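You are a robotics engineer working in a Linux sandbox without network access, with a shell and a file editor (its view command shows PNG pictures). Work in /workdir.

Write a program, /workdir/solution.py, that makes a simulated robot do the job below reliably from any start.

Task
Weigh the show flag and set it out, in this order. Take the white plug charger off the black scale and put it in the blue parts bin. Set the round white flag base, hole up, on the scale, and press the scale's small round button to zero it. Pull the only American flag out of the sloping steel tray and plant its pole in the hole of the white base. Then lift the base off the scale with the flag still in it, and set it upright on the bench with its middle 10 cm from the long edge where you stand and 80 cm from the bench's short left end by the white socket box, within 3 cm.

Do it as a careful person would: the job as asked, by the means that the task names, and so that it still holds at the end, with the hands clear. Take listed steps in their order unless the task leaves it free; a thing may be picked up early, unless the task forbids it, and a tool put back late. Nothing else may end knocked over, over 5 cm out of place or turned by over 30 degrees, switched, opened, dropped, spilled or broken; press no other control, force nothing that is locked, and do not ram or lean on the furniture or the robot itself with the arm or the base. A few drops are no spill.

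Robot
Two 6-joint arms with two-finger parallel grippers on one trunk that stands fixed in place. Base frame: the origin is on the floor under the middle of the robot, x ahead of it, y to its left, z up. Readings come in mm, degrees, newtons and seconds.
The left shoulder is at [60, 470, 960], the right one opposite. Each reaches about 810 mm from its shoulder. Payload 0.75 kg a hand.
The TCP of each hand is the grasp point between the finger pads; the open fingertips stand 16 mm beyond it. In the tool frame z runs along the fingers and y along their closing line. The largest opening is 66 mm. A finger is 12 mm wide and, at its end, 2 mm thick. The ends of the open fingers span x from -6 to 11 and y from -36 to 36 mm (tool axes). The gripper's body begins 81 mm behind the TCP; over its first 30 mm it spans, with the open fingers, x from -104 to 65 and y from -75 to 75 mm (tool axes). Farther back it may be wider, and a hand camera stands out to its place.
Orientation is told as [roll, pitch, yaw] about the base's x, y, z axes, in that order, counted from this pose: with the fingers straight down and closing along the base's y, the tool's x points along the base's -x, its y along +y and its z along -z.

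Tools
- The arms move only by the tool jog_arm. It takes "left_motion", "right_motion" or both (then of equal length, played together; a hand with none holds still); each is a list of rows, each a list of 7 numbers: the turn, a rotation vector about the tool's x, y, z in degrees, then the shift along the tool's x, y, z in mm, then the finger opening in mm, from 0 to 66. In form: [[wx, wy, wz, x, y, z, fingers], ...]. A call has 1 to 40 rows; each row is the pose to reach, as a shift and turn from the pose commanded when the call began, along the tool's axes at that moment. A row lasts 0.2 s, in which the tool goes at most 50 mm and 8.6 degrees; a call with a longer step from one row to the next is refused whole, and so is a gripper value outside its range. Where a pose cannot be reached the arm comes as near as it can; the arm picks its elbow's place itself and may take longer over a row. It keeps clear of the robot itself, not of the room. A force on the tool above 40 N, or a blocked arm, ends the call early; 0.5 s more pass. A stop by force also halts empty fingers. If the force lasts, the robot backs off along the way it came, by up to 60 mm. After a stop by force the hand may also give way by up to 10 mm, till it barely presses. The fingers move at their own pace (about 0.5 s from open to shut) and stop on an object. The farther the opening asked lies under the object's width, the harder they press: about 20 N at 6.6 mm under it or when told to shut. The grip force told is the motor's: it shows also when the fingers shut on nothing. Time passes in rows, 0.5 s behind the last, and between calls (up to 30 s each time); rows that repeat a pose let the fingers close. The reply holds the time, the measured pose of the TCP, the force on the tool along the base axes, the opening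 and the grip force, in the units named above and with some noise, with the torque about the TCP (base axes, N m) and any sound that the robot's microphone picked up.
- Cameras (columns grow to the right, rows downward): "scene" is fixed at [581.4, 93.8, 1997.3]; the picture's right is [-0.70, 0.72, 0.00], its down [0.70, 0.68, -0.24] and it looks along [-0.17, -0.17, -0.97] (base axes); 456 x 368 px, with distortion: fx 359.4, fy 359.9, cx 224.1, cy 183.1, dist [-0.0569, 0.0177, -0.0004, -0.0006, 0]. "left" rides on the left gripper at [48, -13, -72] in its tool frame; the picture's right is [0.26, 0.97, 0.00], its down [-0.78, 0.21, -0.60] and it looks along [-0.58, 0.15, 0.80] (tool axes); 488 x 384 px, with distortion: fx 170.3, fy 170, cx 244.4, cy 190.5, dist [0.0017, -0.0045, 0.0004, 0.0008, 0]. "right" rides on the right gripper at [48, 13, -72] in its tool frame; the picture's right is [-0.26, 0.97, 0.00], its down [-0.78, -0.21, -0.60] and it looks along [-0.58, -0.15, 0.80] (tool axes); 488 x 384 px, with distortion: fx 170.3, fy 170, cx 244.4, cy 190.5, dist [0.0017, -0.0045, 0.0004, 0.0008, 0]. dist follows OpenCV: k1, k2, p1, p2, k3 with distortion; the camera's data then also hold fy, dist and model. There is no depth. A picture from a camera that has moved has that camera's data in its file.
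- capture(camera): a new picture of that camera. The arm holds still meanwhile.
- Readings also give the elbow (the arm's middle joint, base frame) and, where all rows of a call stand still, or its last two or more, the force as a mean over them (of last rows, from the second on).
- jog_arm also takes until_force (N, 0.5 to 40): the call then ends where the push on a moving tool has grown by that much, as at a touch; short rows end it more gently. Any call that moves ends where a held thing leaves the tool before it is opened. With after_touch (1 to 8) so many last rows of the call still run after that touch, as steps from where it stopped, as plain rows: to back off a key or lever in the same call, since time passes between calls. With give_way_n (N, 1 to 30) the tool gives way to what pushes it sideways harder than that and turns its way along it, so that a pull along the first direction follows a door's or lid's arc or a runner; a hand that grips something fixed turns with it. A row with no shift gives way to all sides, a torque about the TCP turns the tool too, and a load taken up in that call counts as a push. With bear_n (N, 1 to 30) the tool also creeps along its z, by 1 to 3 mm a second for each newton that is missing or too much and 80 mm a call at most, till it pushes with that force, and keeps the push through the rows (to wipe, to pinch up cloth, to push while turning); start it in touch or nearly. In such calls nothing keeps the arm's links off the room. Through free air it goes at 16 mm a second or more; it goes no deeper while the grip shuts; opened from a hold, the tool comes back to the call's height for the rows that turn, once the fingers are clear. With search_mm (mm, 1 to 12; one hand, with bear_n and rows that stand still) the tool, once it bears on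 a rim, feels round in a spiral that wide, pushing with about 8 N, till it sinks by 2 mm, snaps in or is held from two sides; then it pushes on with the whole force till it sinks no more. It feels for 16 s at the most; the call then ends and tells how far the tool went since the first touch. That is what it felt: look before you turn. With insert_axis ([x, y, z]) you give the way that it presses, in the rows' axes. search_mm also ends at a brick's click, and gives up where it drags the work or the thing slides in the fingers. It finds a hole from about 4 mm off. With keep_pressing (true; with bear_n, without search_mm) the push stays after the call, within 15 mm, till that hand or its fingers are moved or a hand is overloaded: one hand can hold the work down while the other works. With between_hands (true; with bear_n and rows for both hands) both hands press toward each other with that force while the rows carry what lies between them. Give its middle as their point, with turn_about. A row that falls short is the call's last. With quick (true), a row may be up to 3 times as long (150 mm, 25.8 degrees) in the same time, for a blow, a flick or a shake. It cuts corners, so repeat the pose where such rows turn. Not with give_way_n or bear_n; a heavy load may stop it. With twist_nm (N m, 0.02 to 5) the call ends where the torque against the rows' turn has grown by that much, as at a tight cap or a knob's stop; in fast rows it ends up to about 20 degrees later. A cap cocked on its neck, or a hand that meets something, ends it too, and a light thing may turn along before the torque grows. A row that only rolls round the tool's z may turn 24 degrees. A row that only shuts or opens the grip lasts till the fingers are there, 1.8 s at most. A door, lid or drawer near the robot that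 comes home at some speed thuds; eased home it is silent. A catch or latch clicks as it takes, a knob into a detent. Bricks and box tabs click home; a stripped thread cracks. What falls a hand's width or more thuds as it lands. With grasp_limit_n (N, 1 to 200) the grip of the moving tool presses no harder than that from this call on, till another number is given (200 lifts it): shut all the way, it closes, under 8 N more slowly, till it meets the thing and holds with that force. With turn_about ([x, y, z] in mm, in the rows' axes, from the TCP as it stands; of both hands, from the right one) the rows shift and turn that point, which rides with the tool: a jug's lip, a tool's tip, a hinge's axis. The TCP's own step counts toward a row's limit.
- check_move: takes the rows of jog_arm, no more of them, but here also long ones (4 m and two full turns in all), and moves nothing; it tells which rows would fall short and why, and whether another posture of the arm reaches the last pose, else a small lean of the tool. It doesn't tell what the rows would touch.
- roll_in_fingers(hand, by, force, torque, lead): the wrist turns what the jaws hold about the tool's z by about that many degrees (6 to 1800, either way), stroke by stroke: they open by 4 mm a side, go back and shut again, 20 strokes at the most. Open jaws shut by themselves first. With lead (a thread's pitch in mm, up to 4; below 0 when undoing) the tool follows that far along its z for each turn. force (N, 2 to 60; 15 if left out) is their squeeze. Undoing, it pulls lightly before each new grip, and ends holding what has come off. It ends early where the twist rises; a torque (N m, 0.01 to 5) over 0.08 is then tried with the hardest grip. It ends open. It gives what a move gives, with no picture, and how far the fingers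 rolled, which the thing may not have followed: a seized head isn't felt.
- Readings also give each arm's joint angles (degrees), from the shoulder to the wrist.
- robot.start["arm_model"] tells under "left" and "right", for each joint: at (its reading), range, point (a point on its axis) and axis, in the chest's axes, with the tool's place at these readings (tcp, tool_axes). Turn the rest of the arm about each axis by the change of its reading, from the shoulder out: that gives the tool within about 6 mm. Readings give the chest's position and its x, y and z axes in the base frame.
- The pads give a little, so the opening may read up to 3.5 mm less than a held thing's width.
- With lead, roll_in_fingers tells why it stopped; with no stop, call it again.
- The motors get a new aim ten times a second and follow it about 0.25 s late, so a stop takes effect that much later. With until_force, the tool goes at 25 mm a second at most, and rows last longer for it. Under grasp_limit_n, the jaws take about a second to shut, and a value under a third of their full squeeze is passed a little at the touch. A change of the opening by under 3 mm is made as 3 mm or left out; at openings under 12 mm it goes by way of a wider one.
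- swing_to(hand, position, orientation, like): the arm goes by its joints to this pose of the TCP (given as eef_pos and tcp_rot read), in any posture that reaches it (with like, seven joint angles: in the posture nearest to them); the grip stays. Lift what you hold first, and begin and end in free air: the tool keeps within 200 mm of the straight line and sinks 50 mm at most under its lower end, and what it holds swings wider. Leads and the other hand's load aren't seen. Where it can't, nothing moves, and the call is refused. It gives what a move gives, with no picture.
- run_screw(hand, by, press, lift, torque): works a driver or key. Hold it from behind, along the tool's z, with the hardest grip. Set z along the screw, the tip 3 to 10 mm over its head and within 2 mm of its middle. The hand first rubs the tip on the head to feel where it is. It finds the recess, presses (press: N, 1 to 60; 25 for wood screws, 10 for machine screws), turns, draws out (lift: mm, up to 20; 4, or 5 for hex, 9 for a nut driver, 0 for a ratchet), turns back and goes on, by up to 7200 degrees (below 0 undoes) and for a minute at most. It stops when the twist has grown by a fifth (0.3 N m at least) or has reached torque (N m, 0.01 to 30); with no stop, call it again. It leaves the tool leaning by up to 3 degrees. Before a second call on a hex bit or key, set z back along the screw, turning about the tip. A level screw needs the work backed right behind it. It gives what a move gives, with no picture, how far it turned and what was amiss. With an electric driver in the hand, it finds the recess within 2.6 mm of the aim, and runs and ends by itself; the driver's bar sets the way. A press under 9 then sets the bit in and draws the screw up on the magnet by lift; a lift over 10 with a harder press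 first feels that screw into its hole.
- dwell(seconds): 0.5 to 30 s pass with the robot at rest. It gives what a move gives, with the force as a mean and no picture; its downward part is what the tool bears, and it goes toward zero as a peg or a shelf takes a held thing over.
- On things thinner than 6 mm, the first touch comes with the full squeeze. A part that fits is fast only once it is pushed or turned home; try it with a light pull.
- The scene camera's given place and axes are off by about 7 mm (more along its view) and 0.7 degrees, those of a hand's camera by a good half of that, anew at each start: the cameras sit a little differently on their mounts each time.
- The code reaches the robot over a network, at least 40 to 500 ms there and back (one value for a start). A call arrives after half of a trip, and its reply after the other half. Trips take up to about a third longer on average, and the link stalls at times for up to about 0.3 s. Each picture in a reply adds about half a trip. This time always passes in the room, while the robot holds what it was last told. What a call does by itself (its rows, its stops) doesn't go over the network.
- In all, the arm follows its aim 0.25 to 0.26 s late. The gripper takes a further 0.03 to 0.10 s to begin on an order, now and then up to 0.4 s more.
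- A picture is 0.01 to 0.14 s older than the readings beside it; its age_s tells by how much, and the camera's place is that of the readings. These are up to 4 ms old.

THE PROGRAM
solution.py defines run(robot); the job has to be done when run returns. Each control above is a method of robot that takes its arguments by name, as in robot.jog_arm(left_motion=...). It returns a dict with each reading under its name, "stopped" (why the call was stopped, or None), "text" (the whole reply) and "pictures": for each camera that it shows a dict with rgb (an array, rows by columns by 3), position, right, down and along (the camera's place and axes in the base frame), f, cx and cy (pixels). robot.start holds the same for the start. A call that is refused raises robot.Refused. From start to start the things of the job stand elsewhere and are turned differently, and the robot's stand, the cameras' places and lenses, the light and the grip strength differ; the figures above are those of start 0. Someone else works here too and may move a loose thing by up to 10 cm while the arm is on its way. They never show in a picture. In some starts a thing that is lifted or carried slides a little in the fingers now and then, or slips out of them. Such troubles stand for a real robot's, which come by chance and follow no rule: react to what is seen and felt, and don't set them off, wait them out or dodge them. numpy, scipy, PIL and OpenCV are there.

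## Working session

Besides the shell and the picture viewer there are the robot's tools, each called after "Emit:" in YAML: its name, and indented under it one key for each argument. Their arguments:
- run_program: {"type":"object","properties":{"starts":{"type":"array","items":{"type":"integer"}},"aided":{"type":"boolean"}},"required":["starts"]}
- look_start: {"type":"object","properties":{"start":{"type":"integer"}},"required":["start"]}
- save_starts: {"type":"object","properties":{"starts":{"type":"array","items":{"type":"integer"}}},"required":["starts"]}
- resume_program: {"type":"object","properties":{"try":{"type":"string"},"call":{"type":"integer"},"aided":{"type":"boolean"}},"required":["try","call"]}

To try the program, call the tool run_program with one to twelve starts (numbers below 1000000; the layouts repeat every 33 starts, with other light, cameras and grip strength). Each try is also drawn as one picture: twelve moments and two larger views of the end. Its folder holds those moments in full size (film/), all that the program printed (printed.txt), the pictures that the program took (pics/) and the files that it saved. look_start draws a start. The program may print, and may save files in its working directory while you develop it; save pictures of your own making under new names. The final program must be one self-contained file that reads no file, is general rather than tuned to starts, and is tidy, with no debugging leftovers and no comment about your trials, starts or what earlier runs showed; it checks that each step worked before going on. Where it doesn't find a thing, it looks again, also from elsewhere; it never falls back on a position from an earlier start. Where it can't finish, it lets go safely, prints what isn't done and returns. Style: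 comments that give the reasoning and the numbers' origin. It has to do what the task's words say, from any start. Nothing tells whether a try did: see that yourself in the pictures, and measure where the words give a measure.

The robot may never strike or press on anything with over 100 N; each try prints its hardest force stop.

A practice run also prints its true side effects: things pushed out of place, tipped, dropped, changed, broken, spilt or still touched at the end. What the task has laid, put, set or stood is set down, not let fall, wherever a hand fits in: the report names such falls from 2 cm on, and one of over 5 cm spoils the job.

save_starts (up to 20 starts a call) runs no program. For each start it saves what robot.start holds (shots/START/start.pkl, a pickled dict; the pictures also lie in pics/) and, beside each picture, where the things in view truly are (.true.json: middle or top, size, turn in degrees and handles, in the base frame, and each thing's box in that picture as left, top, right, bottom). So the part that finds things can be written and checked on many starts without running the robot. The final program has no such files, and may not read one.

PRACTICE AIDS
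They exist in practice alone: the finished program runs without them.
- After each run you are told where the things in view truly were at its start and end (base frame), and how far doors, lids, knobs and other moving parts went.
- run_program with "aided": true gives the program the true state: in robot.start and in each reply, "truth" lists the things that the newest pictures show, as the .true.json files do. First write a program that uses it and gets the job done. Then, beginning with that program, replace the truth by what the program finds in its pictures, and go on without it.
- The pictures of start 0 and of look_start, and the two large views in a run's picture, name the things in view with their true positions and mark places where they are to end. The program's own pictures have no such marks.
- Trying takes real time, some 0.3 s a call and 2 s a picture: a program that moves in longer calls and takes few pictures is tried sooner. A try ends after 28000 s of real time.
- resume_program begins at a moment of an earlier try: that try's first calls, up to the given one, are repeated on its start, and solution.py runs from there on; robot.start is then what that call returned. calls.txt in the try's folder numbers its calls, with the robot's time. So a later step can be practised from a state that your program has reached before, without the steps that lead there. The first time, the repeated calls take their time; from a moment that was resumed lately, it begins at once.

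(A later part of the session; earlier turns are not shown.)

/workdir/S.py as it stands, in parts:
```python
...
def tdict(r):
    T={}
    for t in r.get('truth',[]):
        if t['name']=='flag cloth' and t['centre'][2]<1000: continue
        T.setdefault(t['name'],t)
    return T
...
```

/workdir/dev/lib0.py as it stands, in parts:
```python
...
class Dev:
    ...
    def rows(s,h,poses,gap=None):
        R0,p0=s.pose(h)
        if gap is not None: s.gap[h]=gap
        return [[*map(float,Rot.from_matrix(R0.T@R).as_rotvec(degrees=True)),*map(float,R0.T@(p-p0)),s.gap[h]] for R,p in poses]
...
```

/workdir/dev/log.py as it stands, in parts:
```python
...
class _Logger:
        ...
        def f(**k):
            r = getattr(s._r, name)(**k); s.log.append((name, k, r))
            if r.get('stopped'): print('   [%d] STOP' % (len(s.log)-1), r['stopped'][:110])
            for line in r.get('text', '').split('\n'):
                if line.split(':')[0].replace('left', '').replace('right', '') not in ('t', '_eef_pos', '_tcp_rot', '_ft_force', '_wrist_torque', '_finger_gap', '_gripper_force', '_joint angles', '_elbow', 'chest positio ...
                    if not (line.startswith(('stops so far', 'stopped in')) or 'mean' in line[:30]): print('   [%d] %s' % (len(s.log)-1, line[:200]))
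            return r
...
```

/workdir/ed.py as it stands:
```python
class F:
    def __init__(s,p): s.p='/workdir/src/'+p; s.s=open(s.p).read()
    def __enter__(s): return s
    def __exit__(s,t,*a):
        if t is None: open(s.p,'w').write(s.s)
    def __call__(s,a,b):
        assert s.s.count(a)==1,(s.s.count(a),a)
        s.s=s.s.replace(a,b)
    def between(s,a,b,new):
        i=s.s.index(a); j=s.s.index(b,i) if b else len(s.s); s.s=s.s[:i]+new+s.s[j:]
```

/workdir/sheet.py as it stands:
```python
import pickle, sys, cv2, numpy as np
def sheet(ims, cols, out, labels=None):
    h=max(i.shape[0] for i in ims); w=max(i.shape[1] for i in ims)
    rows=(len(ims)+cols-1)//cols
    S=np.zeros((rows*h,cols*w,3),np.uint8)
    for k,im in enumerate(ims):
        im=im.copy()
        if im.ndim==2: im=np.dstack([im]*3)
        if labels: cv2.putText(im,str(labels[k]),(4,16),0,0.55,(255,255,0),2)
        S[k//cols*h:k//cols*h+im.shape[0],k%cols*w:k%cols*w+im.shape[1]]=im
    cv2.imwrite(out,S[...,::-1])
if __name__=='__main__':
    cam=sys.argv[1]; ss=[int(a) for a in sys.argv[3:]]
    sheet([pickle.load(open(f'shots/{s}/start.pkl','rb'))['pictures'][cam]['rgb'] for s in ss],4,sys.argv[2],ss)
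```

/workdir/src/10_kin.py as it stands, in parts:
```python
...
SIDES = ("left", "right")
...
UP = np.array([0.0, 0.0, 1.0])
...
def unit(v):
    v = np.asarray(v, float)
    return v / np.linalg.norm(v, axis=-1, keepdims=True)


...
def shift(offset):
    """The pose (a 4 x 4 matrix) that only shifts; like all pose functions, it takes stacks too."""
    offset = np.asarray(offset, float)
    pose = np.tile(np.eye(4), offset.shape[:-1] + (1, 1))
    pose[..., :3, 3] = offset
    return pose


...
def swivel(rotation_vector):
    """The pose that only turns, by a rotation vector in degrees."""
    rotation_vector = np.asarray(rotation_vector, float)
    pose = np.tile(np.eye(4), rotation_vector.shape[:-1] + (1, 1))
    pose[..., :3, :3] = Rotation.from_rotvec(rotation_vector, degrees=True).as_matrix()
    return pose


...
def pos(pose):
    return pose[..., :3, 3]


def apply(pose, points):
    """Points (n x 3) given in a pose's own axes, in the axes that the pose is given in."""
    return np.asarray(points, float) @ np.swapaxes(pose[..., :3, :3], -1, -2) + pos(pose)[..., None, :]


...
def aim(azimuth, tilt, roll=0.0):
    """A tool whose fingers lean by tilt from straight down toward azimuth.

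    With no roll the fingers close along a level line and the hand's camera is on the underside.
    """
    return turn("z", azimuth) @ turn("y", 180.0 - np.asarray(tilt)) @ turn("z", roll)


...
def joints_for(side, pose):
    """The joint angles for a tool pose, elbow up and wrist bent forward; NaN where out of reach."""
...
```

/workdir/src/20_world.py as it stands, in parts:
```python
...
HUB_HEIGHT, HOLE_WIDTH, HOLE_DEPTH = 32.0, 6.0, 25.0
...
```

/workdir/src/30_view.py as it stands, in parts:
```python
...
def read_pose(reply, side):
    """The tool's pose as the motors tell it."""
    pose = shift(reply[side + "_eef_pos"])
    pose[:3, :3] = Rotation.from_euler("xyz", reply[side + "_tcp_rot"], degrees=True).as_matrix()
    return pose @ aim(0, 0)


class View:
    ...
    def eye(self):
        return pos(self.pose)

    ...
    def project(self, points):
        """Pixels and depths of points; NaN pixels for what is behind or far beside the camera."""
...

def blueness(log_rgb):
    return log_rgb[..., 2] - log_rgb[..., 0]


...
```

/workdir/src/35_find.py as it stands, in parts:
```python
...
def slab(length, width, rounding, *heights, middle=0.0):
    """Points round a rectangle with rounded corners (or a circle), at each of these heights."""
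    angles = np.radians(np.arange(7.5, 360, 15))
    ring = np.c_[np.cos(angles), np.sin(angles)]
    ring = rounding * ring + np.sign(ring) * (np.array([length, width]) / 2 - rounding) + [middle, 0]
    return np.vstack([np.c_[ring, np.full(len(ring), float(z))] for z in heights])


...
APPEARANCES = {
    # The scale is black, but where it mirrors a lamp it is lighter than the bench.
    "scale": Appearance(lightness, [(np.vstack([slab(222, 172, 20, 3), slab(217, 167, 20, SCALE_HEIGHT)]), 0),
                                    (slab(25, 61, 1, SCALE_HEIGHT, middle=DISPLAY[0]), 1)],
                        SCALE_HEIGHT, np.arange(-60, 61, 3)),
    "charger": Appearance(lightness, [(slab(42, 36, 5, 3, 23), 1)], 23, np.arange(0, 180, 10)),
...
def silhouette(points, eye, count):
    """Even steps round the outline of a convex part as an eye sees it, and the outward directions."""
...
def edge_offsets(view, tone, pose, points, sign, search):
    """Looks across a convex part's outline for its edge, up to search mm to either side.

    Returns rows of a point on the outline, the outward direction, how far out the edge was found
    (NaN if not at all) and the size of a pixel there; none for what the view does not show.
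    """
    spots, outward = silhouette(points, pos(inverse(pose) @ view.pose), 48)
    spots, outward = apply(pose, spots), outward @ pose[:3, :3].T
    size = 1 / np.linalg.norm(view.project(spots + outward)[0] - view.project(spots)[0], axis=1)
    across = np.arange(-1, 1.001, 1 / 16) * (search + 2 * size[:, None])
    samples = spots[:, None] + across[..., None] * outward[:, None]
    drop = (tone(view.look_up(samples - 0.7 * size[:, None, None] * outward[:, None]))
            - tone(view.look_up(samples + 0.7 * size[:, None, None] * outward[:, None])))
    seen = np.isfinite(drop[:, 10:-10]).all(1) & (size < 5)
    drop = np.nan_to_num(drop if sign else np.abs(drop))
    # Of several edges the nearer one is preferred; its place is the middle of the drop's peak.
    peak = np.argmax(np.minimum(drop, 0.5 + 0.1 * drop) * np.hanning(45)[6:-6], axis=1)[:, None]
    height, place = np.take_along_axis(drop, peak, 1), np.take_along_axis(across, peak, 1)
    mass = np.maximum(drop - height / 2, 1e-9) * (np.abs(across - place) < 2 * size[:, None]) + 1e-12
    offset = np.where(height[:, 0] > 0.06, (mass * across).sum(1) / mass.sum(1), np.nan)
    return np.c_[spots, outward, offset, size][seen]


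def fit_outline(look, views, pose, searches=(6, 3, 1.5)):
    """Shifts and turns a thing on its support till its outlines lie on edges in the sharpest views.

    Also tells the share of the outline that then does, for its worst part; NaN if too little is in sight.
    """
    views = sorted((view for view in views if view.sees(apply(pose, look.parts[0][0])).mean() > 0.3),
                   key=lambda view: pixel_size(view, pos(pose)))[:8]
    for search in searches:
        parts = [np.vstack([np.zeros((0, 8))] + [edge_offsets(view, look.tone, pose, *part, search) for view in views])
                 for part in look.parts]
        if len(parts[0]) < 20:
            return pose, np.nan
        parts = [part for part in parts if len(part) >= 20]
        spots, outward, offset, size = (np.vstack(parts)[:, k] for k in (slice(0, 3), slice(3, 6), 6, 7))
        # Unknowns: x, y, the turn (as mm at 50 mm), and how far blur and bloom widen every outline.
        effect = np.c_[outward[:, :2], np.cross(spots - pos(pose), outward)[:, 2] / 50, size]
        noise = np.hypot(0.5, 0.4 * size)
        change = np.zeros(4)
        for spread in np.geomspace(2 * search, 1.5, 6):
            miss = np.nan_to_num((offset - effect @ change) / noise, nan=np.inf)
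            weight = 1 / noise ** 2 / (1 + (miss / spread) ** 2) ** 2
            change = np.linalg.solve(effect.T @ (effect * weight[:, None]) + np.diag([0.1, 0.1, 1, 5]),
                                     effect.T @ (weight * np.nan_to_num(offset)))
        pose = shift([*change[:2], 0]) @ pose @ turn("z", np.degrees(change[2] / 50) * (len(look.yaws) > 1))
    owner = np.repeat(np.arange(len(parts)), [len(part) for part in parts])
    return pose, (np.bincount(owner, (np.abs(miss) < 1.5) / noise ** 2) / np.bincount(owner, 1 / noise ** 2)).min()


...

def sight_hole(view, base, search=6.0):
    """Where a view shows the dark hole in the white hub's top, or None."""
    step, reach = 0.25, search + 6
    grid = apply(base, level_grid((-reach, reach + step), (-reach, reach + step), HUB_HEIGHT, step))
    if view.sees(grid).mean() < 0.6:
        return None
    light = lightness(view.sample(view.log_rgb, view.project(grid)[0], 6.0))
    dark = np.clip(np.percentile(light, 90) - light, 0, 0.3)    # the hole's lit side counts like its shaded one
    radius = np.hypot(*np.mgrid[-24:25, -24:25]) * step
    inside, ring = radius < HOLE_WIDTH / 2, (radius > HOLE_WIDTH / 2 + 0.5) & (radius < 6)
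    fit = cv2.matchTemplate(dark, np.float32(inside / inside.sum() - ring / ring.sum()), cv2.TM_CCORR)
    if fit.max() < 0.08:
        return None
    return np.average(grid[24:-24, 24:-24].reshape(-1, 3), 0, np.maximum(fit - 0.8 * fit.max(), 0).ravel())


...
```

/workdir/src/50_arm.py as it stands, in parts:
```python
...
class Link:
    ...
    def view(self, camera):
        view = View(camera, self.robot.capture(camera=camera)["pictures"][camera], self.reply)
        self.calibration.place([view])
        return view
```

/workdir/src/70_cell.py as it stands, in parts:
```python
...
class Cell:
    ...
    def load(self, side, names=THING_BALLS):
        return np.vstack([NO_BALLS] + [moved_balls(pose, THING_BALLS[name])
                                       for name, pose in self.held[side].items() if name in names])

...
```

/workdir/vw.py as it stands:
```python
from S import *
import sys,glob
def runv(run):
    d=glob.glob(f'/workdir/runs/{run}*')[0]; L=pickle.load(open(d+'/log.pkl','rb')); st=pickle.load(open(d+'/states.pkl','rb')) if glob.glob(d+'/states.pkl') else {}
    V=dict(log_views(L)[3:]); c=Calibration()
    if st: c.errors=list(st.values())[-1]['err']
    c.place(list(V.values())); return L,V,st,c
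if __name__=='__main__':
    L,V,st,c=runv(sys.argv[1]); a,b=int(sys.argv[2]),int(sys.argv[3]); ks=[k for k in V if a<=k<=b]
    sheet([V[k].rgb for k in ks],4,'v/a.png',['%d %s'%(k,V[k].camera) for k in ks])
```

```bash
cd /workdir && export OMP_NUM_THREADS=1 && python - <<'E'
from vw import *
L,V,st,c=runv('019_start9')
ks=[k for k in V if k>215]
print([(k,V[k].camera[0]) for k in ks])
ims=[];lab=[]
for k in ks[:24]:
    T=tdict(L[k][2]); b=T.get('flag desk stand'); f=T.get('small american flag')
    print(k,V[k].camera,b and b['centre'],f and f['centre'])
    p=V[k].project(np.array([[598,-195,840.]]))[0][0]
    if not np.isfinite(p).all(): continue
    im=cv2.getRectSubPix(V[k].rgb,(140,140),(float(p[0]),float(p[1])))
    ims.append(cv2.resize(im,None,fx=2,fy=2,interpolation=cv2.INTER_CUBIC)); lab.append('%d %s'%(k,V[k].camera))
sheet(ims,6,'v/a.png',lab)
E
```

```text
[(220, 'r'), (227, 'r'), (230, 'l'), (231, 'r'), (237, 'l'), (238, 'r'), (244, 'l'), (245, 'r'), (251, 'l'), (252, 'r'), (263, 'l'), (269, 'r'), (272, 'l'), (273, 'r'), (281, 'l'), (282, 'r'), (290, 'l'), (291, 'r'), (299, 'l'), (300, 'r'), (312, 'l'), (314, 'l'), (324, 'r'), (328, 'l'), (329, 'r'), (340, 'l'), (341, 'r'), (347, 'r'), (352, 'r'), (359, 'r'), (364, 'r')]
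220 right [601.0, -198.0, 824.0] [537.0, -695.0, 1146.0]
227 right [601.0, -198.0, 824.0] [602.0, -198.0, 993.0]
230 left [601.0, -198.0, 824.0] [603.0, -197.0, 988.0]
231 right [601.0, -198.0, 824.0] [603.0, -197.0, 988.0]
237 left [602.0, -197.0, 824.0] [594.0, -192.0, 989.0]
238 right [602.0, -197.0, 824.0] [594.0, -192.0, 989.0]
244 left [605.0, -198.0, 824.0] [597.0, -192.0, 992.0]
245 right [605.0, -198.0, 824.0] [597.0, -192.0, 992.0]
251 left [606.0, -198.0, 824.0] [596.0, -190.0, 987.0]
252 right [606.0, -198.0, 824.0] [596.0, -190.0, 987.0]
263 left [606.0, -197.0, 824.0] [601.0, -195.0, 989.0]
269 right [606.0, -197.0, 824.0] [602.0, -196.0, 995.0]
272 left [606.0, -197.0, 824.0] [603.0, -196.0, 993.0]
273 right [606.0, -197.0, 824.0] [603.0, -196.0, 993.0]
281 left [607.0, -201.0, 824.0] [587.0, -189.0, 977.0]
282 right [607.0, -201.0, 824.0] [587.0, -189.0, 977.0]
290 left [608.0, -204.0, 824.0] [584.0, -184.0, 975.0]
291 right [608.0, -204.0, 824.0] [583.0, -184.0, 975.0]
299 left [600.0, -201.0, 824.0] [586.0, -189.0, 971.0]
300 right [600.0, -202.0, 824.0] [586.0, -189.0, 971.0]
312 left [587.0, -205.0, 824.0] [590.0, -184.0, 969.0]
314 left [587.0, -205.0, 824.0] [590.0, -184.0, 969.0]
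324 right [575.0, -147.0, 824.0] [567.0, -214.0, 962.0]
328 left [575.0, -147.0, 824.0] [570.0, -219.0, 963.0]
```

View /workdir/v/a.png

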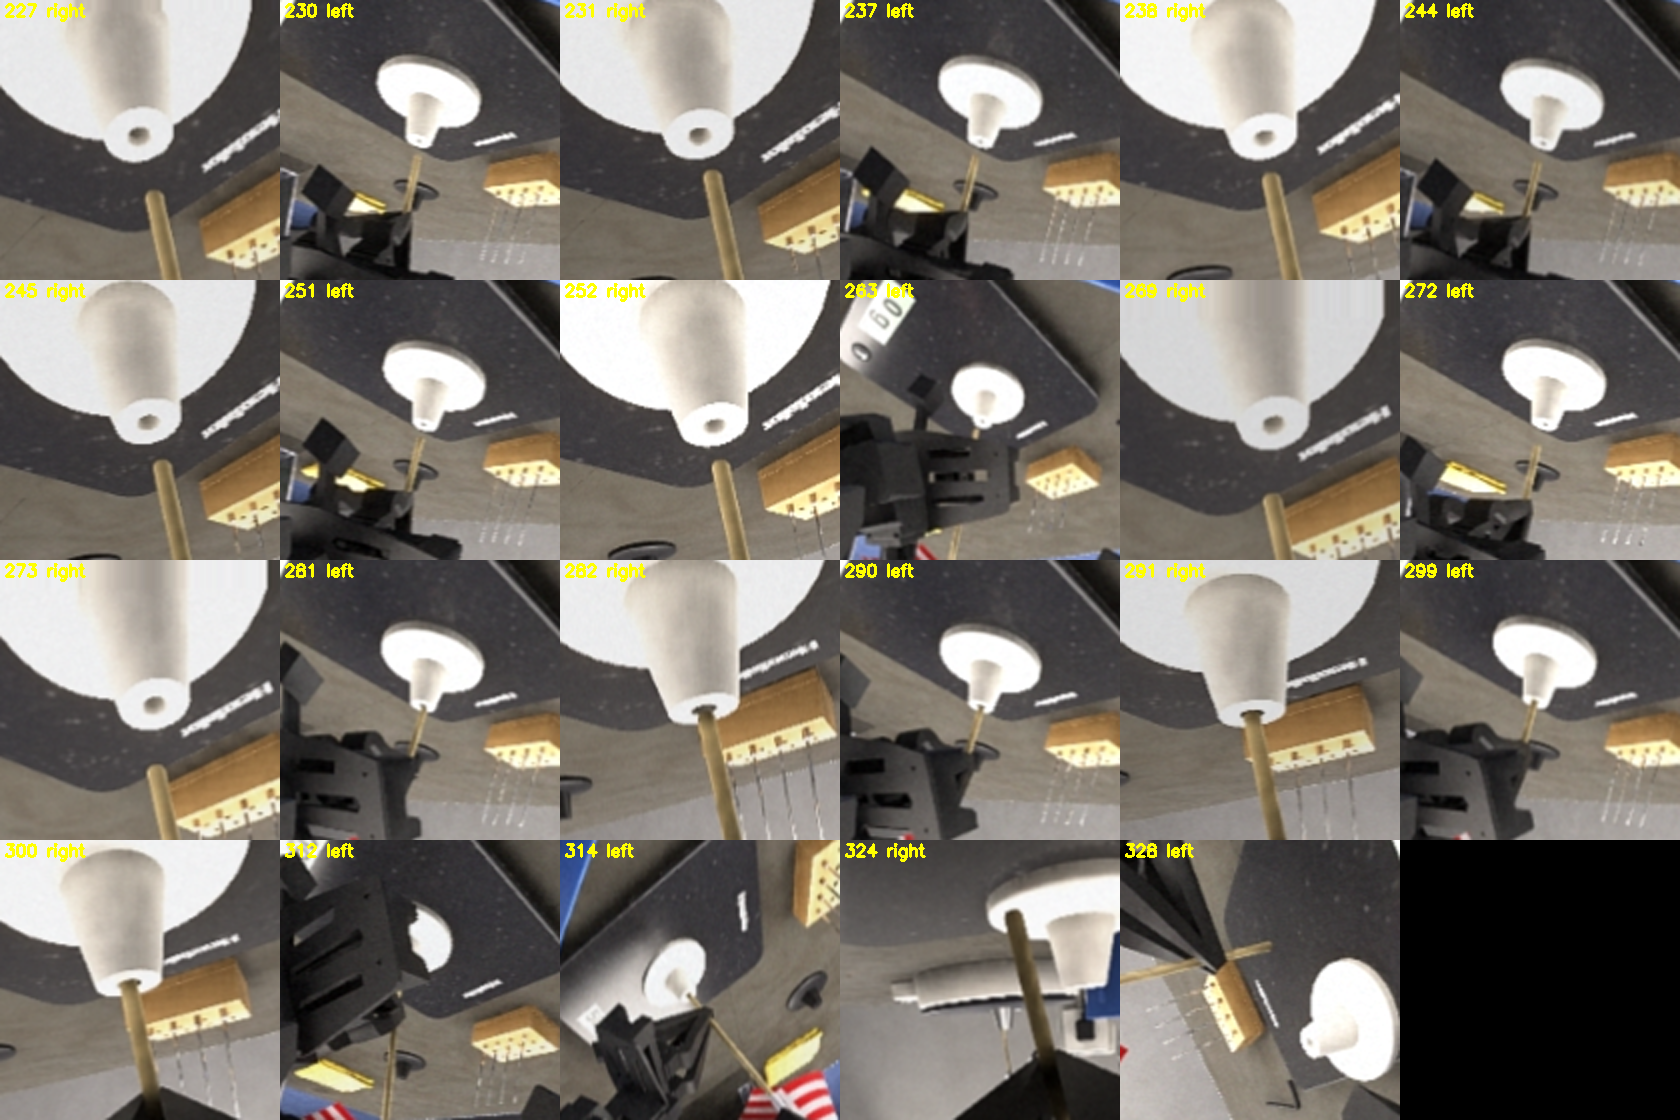

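```bash
cd /workdir && export OMP_NUM_THREADS=1 && cat > th.py <<'E'
from vw import *
def side_view(v,base,w=45,z=(-20,60),step=.125):
    """picture resampled on the vertical plane through the base's axis, across the line of sight"""
    across=unit(np.cross(UP,pos(base)-v.eye))
    u,h=np.meshgrid(np.arange(-w,w,step),np.arange(z[1],z[0],-step))
    P=pos(base)+u[...,None]*across+h[...,None]*UP
    im=cv2.remap(v.rgb,np.nan_to_num(v.project(P)[0],nan=-9).astype(np.float32),None,cv2.INTER_CUBIC)
    def px(points):
        r=points-v.eye; n=np.cross(across,UP); t=((pos(base)-v.eye)@n)/(r@n); Q=v.eye+r*t[:,None]-pos(base)
        return np.c_[(Q@across+w)/step,(z[1]-Q[:,2])/step]
    return im,px
if __name__=='__main__':
    ims=[]
    for run,ks in (('019_start9',(231,282,230)),('019_start3',(180,181,193))):
        L,V,st,c=runv(run); base=st['zero_scale']['things']['base']; base[2,3]=808
        for k in ks:
            b,sh=fit_outline(APPEARANCES['base'],[V[k]],base)
            im,px=side_view(V[k],b,40,(-15,50))
            for part in (slab(71,71,35.5,0,4.5),np.vstack([slab(26,26,13,5),slab(19,19,9.5,32)]),slab(6,6,3,32)):
                sp,_=silhouette(apply(b,part),V[k].eye,40)
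                for p in px(sp): cv2.circle(im,p.round().astype(int).tolist(),1,(255,0,0),-1)
            ims.append(im); print(k,sh,pos(b))
    sheet(ims,3,'v/a.png')
E
python th.py
```

```text
231 0.8654745881098468 [ 597.37 -194.4   808.  ]
282 0.7104810433758489 [ 604.69 -197.55  808.  ]
230 0.7979429685698335 [ 598.31 -196.81  808.  ]
180 0.423238553448247 [501.56 180.09 808.  ]
181 0.5951789372379326 [503.63 182.4  808.  ]
193 0.4967100944211332 [502.32 181.64 808.  ]
```

View /workdir/v/a.png

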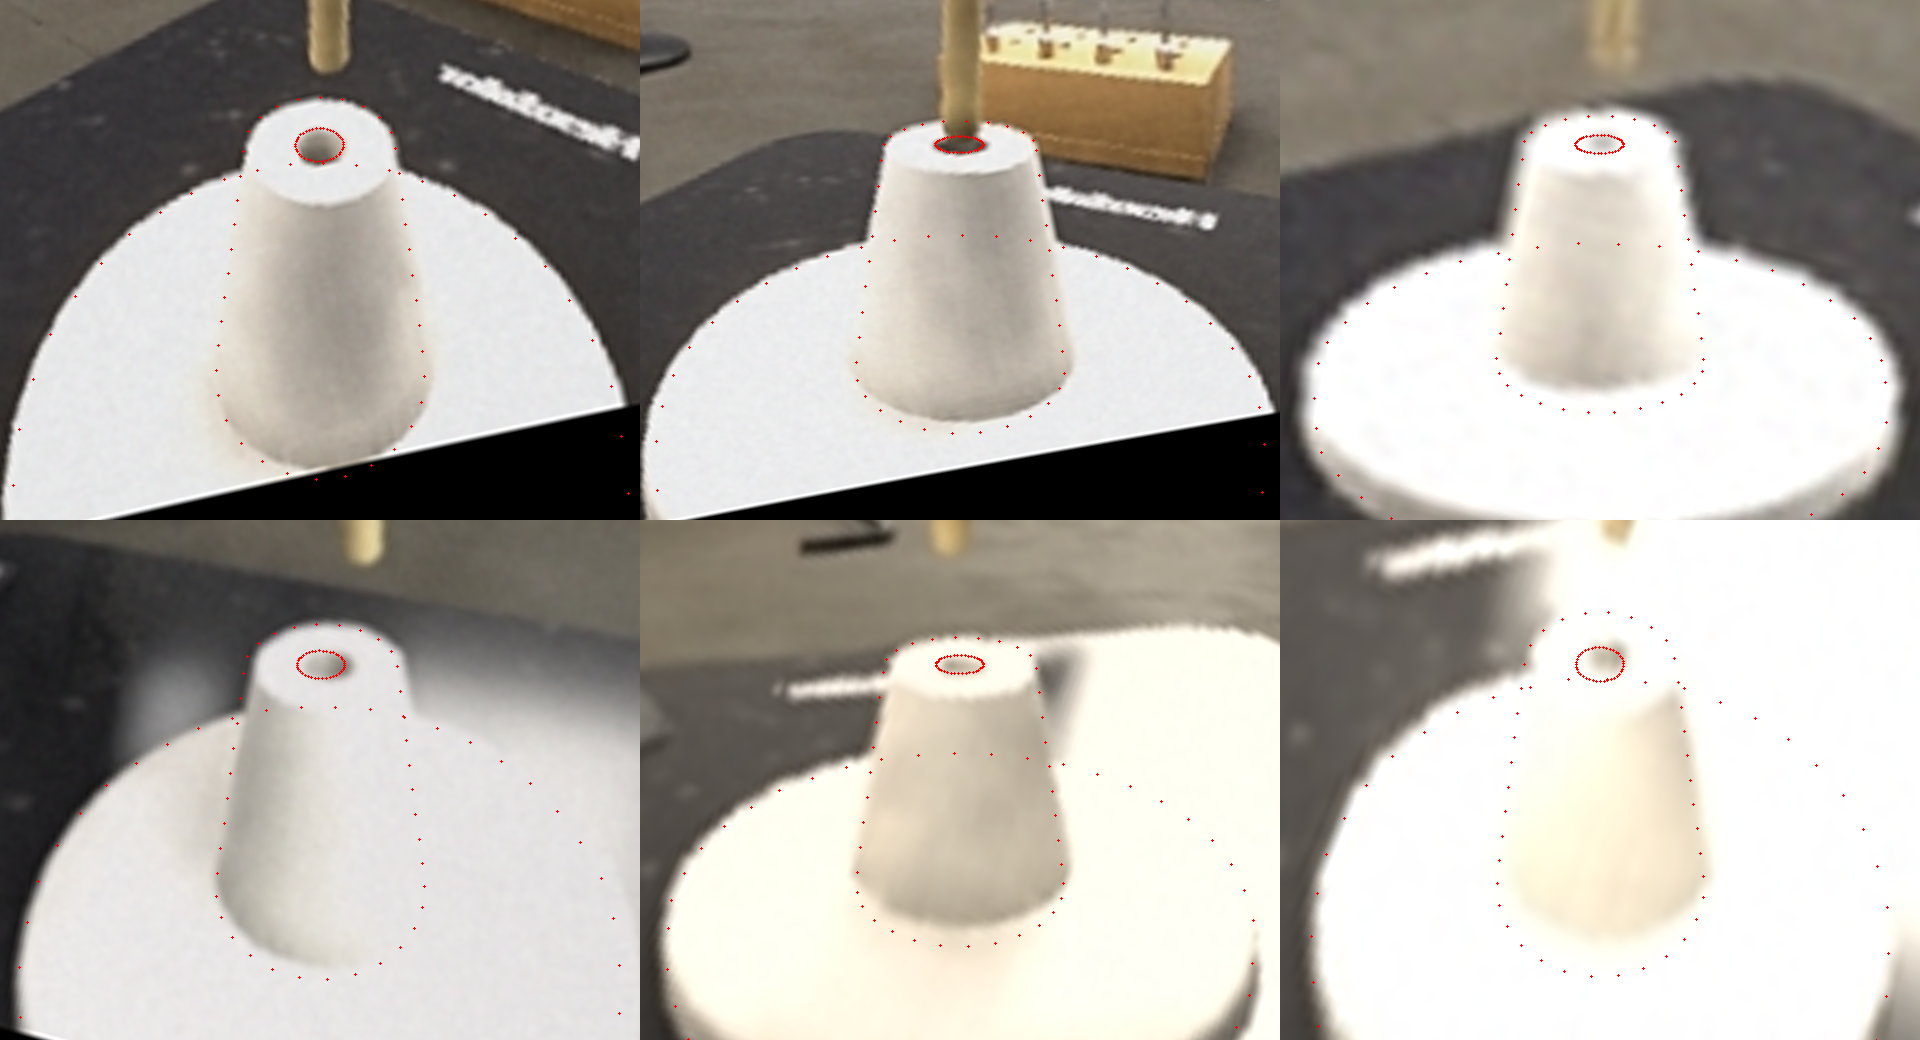

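```bash
cd /workdir && export OMP_NUM_THREADS=1 && cat > tq.py <<'E'
from S import *
import glob,sys
def moves(d):
    L=pickle.load(open(d+'/log.pkl','rb')); cmd={s:None for s in SIDES}; last=L[0][2]; out=[]
    for i,(n,k,r) in enumerate(L[1:],1):
        if n=='swing_to':
            P=shift(k['position']); P[:3,:3]=Rotation.from_euler('xyz',k['orientation'],degrees=True).as_matrix(); cmd[k['hand']]=P@aim(0,0)
        if n=='jog_arm':
            s='left' if 'left_motion' in k else 'right'; rows=np.array(k[s+'_motion'])
            if cmd[s] is not None:
                c0=cmd[s]; cmd[s]=c0@shift(rows[-1,3:6])@swivel(rows[-1,:3])
                if r['stopped'] or 'bear_n' in k: cmd[s]=None
                else: out.append(dict(i=i,side=s,n=len(rows),t=r['t'],t0=last['t'],c0=joints_for(s,c0),c1=joints_for(s,cmd[s]),q0=joints_for(s,read_pose(last,s)),q1=joints_for(s,read_pose(r,s)),p0=read_pose(last,s),p1=read_pose(r,s),f=np.array(r[s+'_ft_force'])))
        if 'left_eef_pos' in r: last=r
    return out
if __name__=='__main__':
    for m in moves(glob.glob('runs/'+sys.argv[1]+'*')[0]):
        if int(sys.argv[2])<=m['i']<=int(sys.argv[3]): print(m['i'],m['side'][0],m['n'],'dt%.1f'%(m['t']-m['t0']),'dp',(pos(m['p1'])-pos(m['p0'])).round(1),'dq',(m['q1']-m['q0'])[[0,1,2,4]].round(2),'lag',(m['q1']-m['c1']).round(2),m['f'].round(), m['q1'][1:5].round() if m['i']%5==0 else '')
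E
python tq.py 019_start9 224 256;  python tq.py 019_start2 230 264
```

```text
224 r 33 dt7.3 dp [ -98.2  370.  -144.1] dq [37.42  0.28 27.04 -7.35] lag [-0.24  0.52  0.31  0.46  0.11 -0.37] [-10. -10.   2.] 
225 r 4 dt1.4 dp [ -1.4  -0.9 -18.6] dq [ 0.09  1.21  1.6  -1.17] lag [-0.25  0.35 -0.18  0.77  0.08 -0.26] [3. 2. 5.] [ 44.  67. -61.  62.]
226 r 1 dt1.0 dp [-0.8  0.4 -1. ] dq [ 0.03 -0.01  0.05 -0.03] lag [ 0.07  1.59  0.25  0.44  0.21 -0.15] [-4. -1. -1.] 
228 l 32 dt7.2 dp [ 275.7 -527.5 -260. ] dq [-53.4   76.06 -17.21 -86.68] lag [ 0.42  0.3   1.02 -1.04  0.69  1.21] [-8. 11.  7.] 
229 r 2 dt1.1 dp [-0.8  0.9 -5.4] dq [ 0.18  0.57  0.11 -0.01] lag [-0.16  0.6  -0.25  0.83  0.05 -0.5 ] [-7. -7.  4.] 
232 r 5 dt2.0 dp [-4.1 -0.1 -6.3] dq [ 0.81  0.24  2.41 -0.09] lag [-0.29  0.32 -0.13  0.79  0.01 -0.47] [4. 4. 5.] 
233 r 2 dt1.0 dp [ 0.2  1.  -2.7] dq [ 0.09  0.36  0.01 -0.17] lag [-0.3   0.3   0.05  0.68 -0.03 -0.36] [1. 1. 6.] 
234 r 1 dt0.9 dp [-0.1  0.5 -1.2] dq [ 0.05  0.11  0.11 -0.13] lag [-0.3   0.32 -0.13  0.57 -0.14 -0.16] [2. 2. 5.] 
235 r 3 dt1.4 dp [ 0.9  1.3 -0.7] dq [ 0.16  0.27  0.2  -0.21] lag [-0.16 -0.31 -0.24 -0.14  0.15 -0.28] [-7. -8.  9.] [ 46.  70. -67.  62.]
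236 r 4 dt1.4 dp [-1.4  0.  10.5] dq [-0.02 -1.11 -0.58  0.76] lag [ 0.3   3.32  0.39 -0.    0.08  0.15] [ -0.   1. -10.] 
239 r 2 dt1.4 dp [-0.5  0.4 -5.6] dq [-0.04  0.52 -0.27 -0.1 ] lag [ 0.26  0.32  0.97 -0.06  0.03  0.4 ] [-16. -14.   2.] 
240 r 2 dt1.0 dp [ 2.   0.4 -1.6] dq [-0.09  0.53 -0.62  0.01] lag [ 0.2   0.41  0.53  0.58  0.13 -0.17] [-16. -14.   3.] [ 46.  68. -64.  62.]
241 r 1 dt0.8 dp [-0.9  0.2 -2.2] dq [ 0.06  0.09  0.23 -0.09] lag [-0.24  0.37 -0.09  0.56 -0.05 -0.04] [3. 2. 4.] 
242 r 3 dt1.2 dp [ 1.9 -0.3 -0.7] dq [-0.    0.28  0.24 -0.26] lag [ 0.24 -0.27 -0.13 -0.31  0.21 -0.17] [ 3.  5. 11.] 
243 r 4 dt1.4 dp [-0.5  0.4 13.1] dq [-0.13 -1.4  -0.64  0.47] lag [ 0.13  2.94  0.51 -0.02 -0.3   0.45] [ 8.  8. -7.] 
246 r 5 dt2.0 dp [ 1.  -0.7 -8.8] dq [0.4  1.38 0.88 0.18] lag [-0.25  0.36 -0.09  0.8  -0.27 -0.69] [-2. -4.  5.] 
247 r 2 dt1.1 dp [ 1.1 -2.  -2.9] dq [-0.16  0.23  0.44 -0.28] lag [ 0.09  0.45 -0.23  0.47 -0.03 -0.09] [3. 4. 5.] 
248 r 1 dt0.8 dp [-1.   0.6 -1.6] dq [ 0.05  0.08 -0.14  0.05] lag [-0.34  0.35  0.62  0.38 -0.16 -0.22] [-15. -16.   1.] 
249 r 3 dt1.4 dp [ 0.8  0.9 -0.6] dq [ 0.2   0.33  0.35 -0.03] lag [-0.19 -0.36 -0.05 -0.27  0.19 -0.1 ] [2. 2. 9.] 
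250 r 3 dt1.2 dp [ 0.  -0.1  9.4] dq [-0.14 -0.84 -1.01  0.65] lag [ 0.13  3.48  0.15  0.15 -0.01 -0.03] [-2. -0. -8.] [ 46.  69. -68.  63.]
253 r 3 dt1.7 dp [ 1.1 -0.9 -5.2] dq [-0.44  0.38 -0.72 -0.43] lag [ 0.08  0.38  0.93 -0.11 -0.21  0.37] [-15. -13.   3.] 
254 r 2 dt1.0 dp [1.8 2.3 0.4] dq [ 0.1   0.5  -0.8   0.13] lag [-0.28  0.47  0.3   0.27 -0.03 -0.15] [-3. -3.  4.] 
255 r 2 dt1.0 dp [-1.8 -1.2 -5.3] dq [ 0.    0.21  0.44 -0.04] lag [ 0.14  0.63 -0.29 -0.01  0.03  0.02] [-2. -2.  5.] [ 47.  68. -66.  63.]
256 r 3 dt1.2 dp [-0.1 -0.9 -6.9] dq [-0.07  0.55  0.31 -0.36] lag [ 0.06  0.24 -0.06  0.63 -0.   -0.27] [3. 4. 4.] 
230 r 30 dt6.6 dp [ 81.8 127.5 -56.8] dq [  1.42  -1.33  14.61 -48.01] lag [ 0.2   0.64  0.56 -0.07  0.32  0.27] [-26. -10.  -4.] [ 40.  53. -36.  44.]
231 r 34 dt7.4 dp [-229.9  372.   -84.6] dq [37.47 11.65 -5.55 -1.58] lag [-0.25  0.28  1.3  -0.15 -0.39  0.59] [-14. -29.  -1.] 
232 r 7 dt2.0 dp [ -2.   -1.6 -23.6] dq [ 0.27  1.12  2.39 -1.7 ] lag [-0.12  0.49  0.57  0.6   0.28 -0.3 ] [-12. -26.   1.] 
233 r 1 dt0.8 dp [ 0.6 -0.4  0.5] dq [-0.02 -0.07  0.14 -0.1 ] lag [-0.05  1.41  0.96 -0.25 -0.27  0.42] [ 8. 16. -0.] 
235 l 24 dt5.6 dp [ 240.4 -352.5 -320.9] dq [-30.31  69.8   -2.19 -45.51] lag [ 0.06  0.06  0.6   0.98  0.13 -0.5 ] [-10.   5.   3.] [ 30.  93. -62.  55.]
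236 r 2 dt1.0 dp [1.6 2.  4.5] dq [-0.02  0.01 -0.44 -0.35] lag [-0.22  0.09  1.64  0.12 -0.23  0.26] [-13. -23.   2.] 
239 r 4 dt1.8 dp [-1.8  2.6 -5.5] dq [ 0.13  1.4  -2.49  1.74] lag [-0.09  0.34  1.17 -0.42 -0.09  0.57] [-14. -29.   0.] 
240 r 3 dt1.2 dp [-0.6 -1.3 -6.4] dq [-0.02  0.07  1.01 -0.67] lag [ 0.13 -0.02  0.91 -0.   -0.16  0.14] [4. 7. 5.] [ 54.  48. -45.  42.]
241 r 2 dt1.0 dp [-0.3 -0.2 -3.3] dq [ 0.01  0.34 -0.21  0.22] lag [ 0.13 -0.01  1.76 -0.26 -0.27  0.49] [-16. -28.   2.] 
242 r 2 dt1.0 dp [0.2 0.1 0.2] dq [-0.07  0.05 -0.24  0.1 ] lag [ 0.07  1.06  2.01 -0.08 -0.44  0.39] [ -7. -16.  -3.] 
243 r 2 dt1.0 dp [1.9 1.1 3. ] dq [ 0.01  0.2  -0.62  0.06] lag [-0.16  0.19  1.39  0.12  0.23  0.22] [-13. -25.   2.] 
244 r 4 dt1.4 dp [ 0.8  1.2 -3.4] dq [ 0.07  0.39  0.31 -0.83] lag [-0.21 -0.31  0.44 -0.33 -0.24  0.41] [4. 8. 8.] 
245 r 6 dt1.8 dp [-2.5 -1.   7.9] dq [ 0.11 -0.43 -1.41  2.36] lag [-0.11  3.13  1.4  -0.33 -0.27  0.79] [-1. -3. -9.] [ 55.  46. -44.  44.]
248 r 5 dt1.9 dp [ 1.3  0.8 -0.1] dq [ 0.13 -0.07  0.94 -1.17] lag [-0.14  2.69 -0.16  0.79  0.58 -0.79] [ 9. 17. -4.] 
249 r 3 dt1.2 dp [-0.6 -0.7 -8.4] dq [ 0.05  0.38  0.89 -0.72] lag [-0.13  0.31  0.16  0.25  0.22 -0.18] [5. 7. 6.] 
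250 r 1 dt0.8 dp [-0.5  0.  -2.6] dq [-0.05 -0.04  0.53 -0.58] lag [ 0.07  2.67  0.62 -0.28 -0.28  0.48] [13. 27. -2.] [ 55.  49. -47.  41.]
251 r 3 dt1.2 dp [1.1 1.  7.4] dq [-0.01 -0.11 -1.15  0.83] lag [-0.18  2.78  1.1   0.13 -0.35  0.3 ] [-3. -8. -7.] 
252 r 2 dt1.0 dp [ 0.5 -0.7 -1.7] dq [ 0.02  0.05  0.39 -0.22] lag [-0.19  1.33  0.21  0.14  0.02  0.17] [ 6. 13.  2.] 
253 r 5 dt1.7 dp [ 0.6  1.  -2.6] dq [ 0.05  0.36  0.09 -0.52] lag [-0.19 -0.25 -0.19  0.17  0.1  -0.36] [-1. -1.  8.] 
254 r 5 dt1.6 dp [-1.   0.  10.9] dq [ 0.03 -0.62 -1.27  1.66] lag [ 0.09  3.24  0.65 -0.43 -0.24  0.75] [ 8. 12. -8.] 
257 r 3 dt1.5 dp [ 0.2 -0.6 -9.3] dq [ 0.02  0.81  0.08 -0.16] lag [-0.03  0.49  0.12  0.28  0.25 -0.11] [-2. -4.  5.] 
258 r 2 dt1.0 dp [-0.5  0.4 -3.7] dq [ 0.09  0.44 -0.2   0.1 ] lag [-0.1   0.73 -0.29  0.52  0.61 -0.37] [-5. -8.  4.] 
259 r 2 dt1.0 dp [ 0.5 -0.1  0.5] dq [-0.01 -0.04  0.09 -0.11] lag [ 0.12  2.86 -0.34  0.32  0.56 -0.14] [11. 22. -4.] 
260 r 4 dt1.4 dp [-0.3 -0.5 -8.9] dq [ 0.    0.53  0.66 -0.71] lag [ 0.07  0.43 -0.17  0.53  0.53 -0.29] [3. 7. 6.] [ 56.  47. -48.  42.]
261 r 7 dt2.1 dp [  0.7   0.2 -13.9] dq [ 0.02  1.13  0.79 -1.42] lag [-0.12 -0.04  0.02  0.17  0.38 -0.18] [3. 5. 8.] 
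262 r 1 dt1.0 dp [-1.   0.3 -4.9] dq [ 0.01  0.27  0.33 -0.49] lag [-0.11  0.23  0.35  0.06 -0.11 -0.06] [3. 6. 5.] 
263 r 16 dt3.8 dp [-41.5 -19.3  26.7] dq [  2.93 -10.92  15.66   0.05] lag [-0.24  2.95 -0.13  0.9  -0.33 -0.79] [13. 25. -7.] 
```

```bash
cd /workdir && export OMP_NUM_THREADS=1 && python - <<'E'
from ed import F
with F('35_find.py') as r:
    r('''def fit_outline(look''','''def robust_fit(effect, offset, noise, stiffness, search):
    """The change that explains most offsets (NaN for none), each one's miss in units of noise, and the change's spread."""
    change = np.zeros(len(stiffness))
    for spread in np.geomspace(2 * search, 1.5, 6):
        miss = np.nan_to_num((offset - effect @ change) / noise, nan=1e9)
        weight = 1 / noise ** 2 / (1 + (miss / spread) ** 2) ** 2
        doubt = np.linalg.inv(effect.T @ (effect * weight[:, None]) + np.diag(stiffness))
        change = doubt @ effect.T @ (weight * np.nan_to_num(offset))
    return change, miss, np.sqrt(np.diag(doubt))


def fit_outline(look''')
    r.between('''        change = np.zeros(4)
        for spread in np.geomspace(2 * search, 1.5, 6):
            miss = np.nan_to_num((offset - effect @ change) / noise, nan=np.inf)''','''        pose = shift([*change[:2], 0]) @ pose''','''        change, miss, _ = robust_fit(effect, offset, noise, [0.1, 0.1, 1, 5], search)
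''')
    r('''def sight_hole(''','''def sight_hub(view, base, search):
    """Where a view shows the middle of the hub's top, and by how much that may be wrong sideways.

    The outlines of disc, hub and hole all count, since glare may wash out any of them.
    """
    across = unit(np.cross(UP, pos(base) - view.eye))
    parts = ((slab(71, 71, 35.5, 0, 6), 1), (np.vstack([slab(26, 26, 13, 7), slab(19, 19, 9.5, HUB_HEIGHT)]), 0),
             (slab(HOLE_WIDTH, HOLE_WIDTH, HOLE_WIDTH / 2, HUB_HEIGHT), -1))
    for reach in (search, 2, 1):
        edges = [edge_offsets(view, brightness, base, points, sign, reach) for points, sign in parts]
        owner = np.repeat(np.eye(3), [len(part) for part in edges], 0)
        outward, offset, size = (np.vstack(edges)[:, k] for k in (slice(3, 6), 6, 7))
        # Unknowns: the shift sideways and upward, and how far blur and bloom widen each outline.
        effect = np.c_[outward @ across, outward[:, 2], owner * size[:, None]]
        noise = np.hypot(0.15, 0.3 * size) * (owner @ [1.5, 1, 2])
        change, miss, doubt = robust_fit(effect, offset, noise, [0.01, 0.01, 3, 3, 3], 2 * reach)
        base = shift(change[0] * across + change[1] * UP) @ base
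    return pos(base) + HUB_HEIGHT * UP, doubt[0], owner.T @ (np.abs(miss) < 1.5) / np.maximum(owner.sum(0), 1)


def sight_hole(''')
    r("drop = np.nan_to_num(drop if sign else np.abs(drop))","drop = np.nan_to_num(sign * drop if sign else np.abs(drop))")
with F('30_view.py') as r:
    r('''def blueness(''','''def brightness(log_rgb):
    """Unlike lightness, it leaves a blurred edge where it is."""
    return np.exp(log_rgb).mean(-1) / 90


def blueness(''')
E
cat > th2.py <<'E'
from th import *
ims=[];lab=[]
for run,ks in (('019_start9',(227,231,230,238,237,245,244,252,251,269,273,272,282,281)),('019_start3',(174,180,192,204,219,230,181,189,193,205,220,231,252,263,275,287)),('019_start2',None)):
    L,V,st,c=runv(run); base=st['zero_scale']['things']['base']; base[2,3]=808
    for k in ks or [k for k in V if 232<k<266]:
        b=base
        if run.endswith('9') and k>236: b=shift(np.array(tdict(L[k][2])['flag desk stand']['centre'])*[1,1,0]+[-3,3,808])
        v=V[k]; across=unit(np.cross(UP,pos(b)-v.eye))
        top,doubt,share=sight_hub(v,b,6); h=sight_hole(v,b)
        t2=sight_hub(v,shift([2,-2,1])@b,6)[0]
        print(run,k,v.camera,'dist %.0f'%np.linalg.norm(v.eye-top),'across %.2f up %.2f'%((top-pos(b))@across,top[2]-840),'doubt %.2f'%doubt,share,'hole-hub',None if h is None else round((h-top)@across,2),'again %.2f'%((t2-top)@across))
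        bb=shift(top-32*UP); im,px=side_view(v,bb,24,(8,50),.15)
        for part in (slab(71,71,35.5,0,6),np.vstack([slab(26,26,13,7),slab(19,19,9.5,32)]),slab(6,6,3,32)):
            sp,_=silhouette(apply(bb,part),v.eye,24)
            for p in px(sp): cv2.circle(im,p.round().astype(int).tolist(),1,(255,0,0),-1)
        ims.append(im); lab.append(k)
sheet(ims[:36],6,'v/a.png',lab)
E
python th2.py
```

```text
019_start9 227 right dist 115 across -0.25 up -1.14 doubt 0.06 [0.62 0.42 1.  ] hole-hub -0.1 again -0.06
019_start9 231 right dist 112 across -0.09 up -1.25 doubt 0.06 [0.57 0.42 1.  ] hole-hub -0.13 again 0.06
019_start9 230 left dist 288 across -0.91 up 0.87 doubt 0.10 [0.79 0.65 0.94] hole-hub 0.21 again 0.03
019_start9 238 right dist 114 across -0.07 up -0.51 doubt 0.06 [0.64 0.44 1.  ] hole-hub -0.04 again -0.07
019_start9 237 left dist 286 across -0.91 up 1.10 doubt 0.09 [0.92 0.77 0.96] hole-hub 0.1 again -0.01
019_start9 245 right dist 118 across -0.40 up -1.00 doubt 0.07 [0.68 0.36 1.  ] hole-hub -0.05 again -0.02
019_start9 244 left dist 288 across -0.88 up 0.87 doubt 0.09 [0.83 0.69 0.96] hole-hub 0.3 again 0.04
019_start9 252 right dist 111 across 0.30 up -0.08 doubt 0.06 [0.64 0.48 1.  ] hole-hub 0.03 again 0.02
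019_start9 251 left dist 288 across -0.22 up 1.25 doubt 0.11 [0.85 0.62 0.9 ] hole-hub -0.8 again -0.00
019_start9 269 right dist 114 across 0.02 up -0.99 doubt 0.07 [0.78 0.42 1.  ] hole-hub -0.05 again -0.04
019_start9 273 right dist 112 across 0.01 up -0.67 doubt 0.06 [0.67 0.54 1.  ] hole-hub 0.02 again 0.02
019_start9 272 left dist 287 across -1.17 up 1.14 doubt 0.11 [0.83 0.44 0.69] hole-hub 0.82 again 0.02
019_start9 282 right dist 104 across 0.78 up -0.21 doubt 0.06 [0.62 0.69 0.9 ] hole-hub -0.08 again 0.09
019_start9 281 left dist 289 across -0.60 up 1.16 doubt 0.10 [0.83 0.67 0.92] hole-hub 0.32 again 0.06
019_start3 174 left dist 120 across -1.59 up 1.66 doubt 0.06 [0.65 0.46 1.  ] hole-hub 0.14 again -0.01
019_start3 180 left dist 118 across -1.70 up 1.95 doubt 0.06 [0.64 0.52 1.  ] hole-hub 0.37 again -0.09
019_start3 192 left dist 120 across -1.42 up 1.71 doubt 0.06 [0.54 0.44 0.88] hole-hub 0.56 again -0.02
019_start3 204 left dist 120 across -1.68 up 1.71 doubt 0.06 [0.72 0.48 1.  ] hole-hub 0.47 again -0.06
019_start3 219 left dist 118 across -1.42 up 1.76 doubt 0.06 [0.6  0.42 0.9 ] hole-hub 0.44 again 0.07
019_start3 230 left dist 121 across -1.97 up 1.73 doubt 0.06 [0.66 0.52 0.85] hole-hub 0.63 again -0.13
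019_start3 181 right dist 150 across 0.42 up -0.99 doubt 0.07 [0.27 0.71 1.  ] hole-hub -0.34 again 0.05
019_start3 189 right dist 200 across 1.52 up -1.04 doubt 0.08 [0.4  0.65 0.96] hole-hub -0.59 again 0.01
019_start3 193 right dist 232 across 0.70 up -1.33 doubt 0.08 [0.62 0.58 1.  ] hole-hub 0.31 again -0.02
019_start3 205 right dist 198 across 1.10 up -1.16 doubt 0.07 [0.31 0.67 1.  ] hole-hub -0.13 again -0.01
019_start3 220 right dist 232 across 1.42 up -1.72 doubt 0.07 [0.46 0.71 1.  ] hole-hub -0.27 again 0.00
019_start3 231 right dist 169 across 1.28 up 1.06 doubt 0.08 [0.35 0.42 0.81] hole-hub None again 0.00
019_start3 252 right dist 152 across 0.56 up -1.04 doubt 0.06 [0.44 0.79 1.  ] hole-hub -0.16 again 0.02
019_start3 263 right dist 233 across 0.52 up -1.70 doubt 0.08 [0.6  0.69 1.  ] hole-hub -0.42 again 0.00
019_start3 275 right dist 200 across 0.92 up -1.27 doubt 0.08 [0.29 0.62 1.  ] hole-hub 0.04 again 0.00
019_start3 287 right dist 232 across 1.32 up -1.42 doubt 0.07 [0.5  0.71 1.  ] hole-hub -0.27 again 0.02
019_start2 234 right dist 118 across 2.83 up -0.85 doubt 0.05 [0.71 0.52 1.  ] hole-hub -0.06 again 0.05
019_start2 237 left dist 156 across -0.53 up -1.99 doubt 0.08 [0.38 0.58 1.  ] hole-hub 0.2 again 0.00
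019_start2 238 right dist 119 across 2.87 up -1.21 doubt 0.05 [0.78 0.83 1.  ] hole-hub -0.07 again 0.13
019_start2 246 left dist 155 across 0.42 up -2.63 doubt 0.08 [0.38 0.6  1.  ] hole-hub 0.18 again 0.06
019_start2 247 right dist 116 across 3.46 up 0.13 doubt 0.05 [0.79 0.5  1.  ] hole-hub -0.03 again 0.08
019_start2 255 left dist 155 across 1.58 up -2.94 doubt 0.07 [0.42 0.56 1.  ] hole-hub 0.14 again 0.05
019_start2 256 right dist 115 across 4.48 up 2.08 doubt 0.05 [0.75 0.68 1.  ] hole-hub 0.03 again -3.30
019_start2 265 left dist 154 across 2.38 up -3.00 doubt 0.08 [0.35 0.6  1.  ] hole-hub -0.47 again 0.16
```

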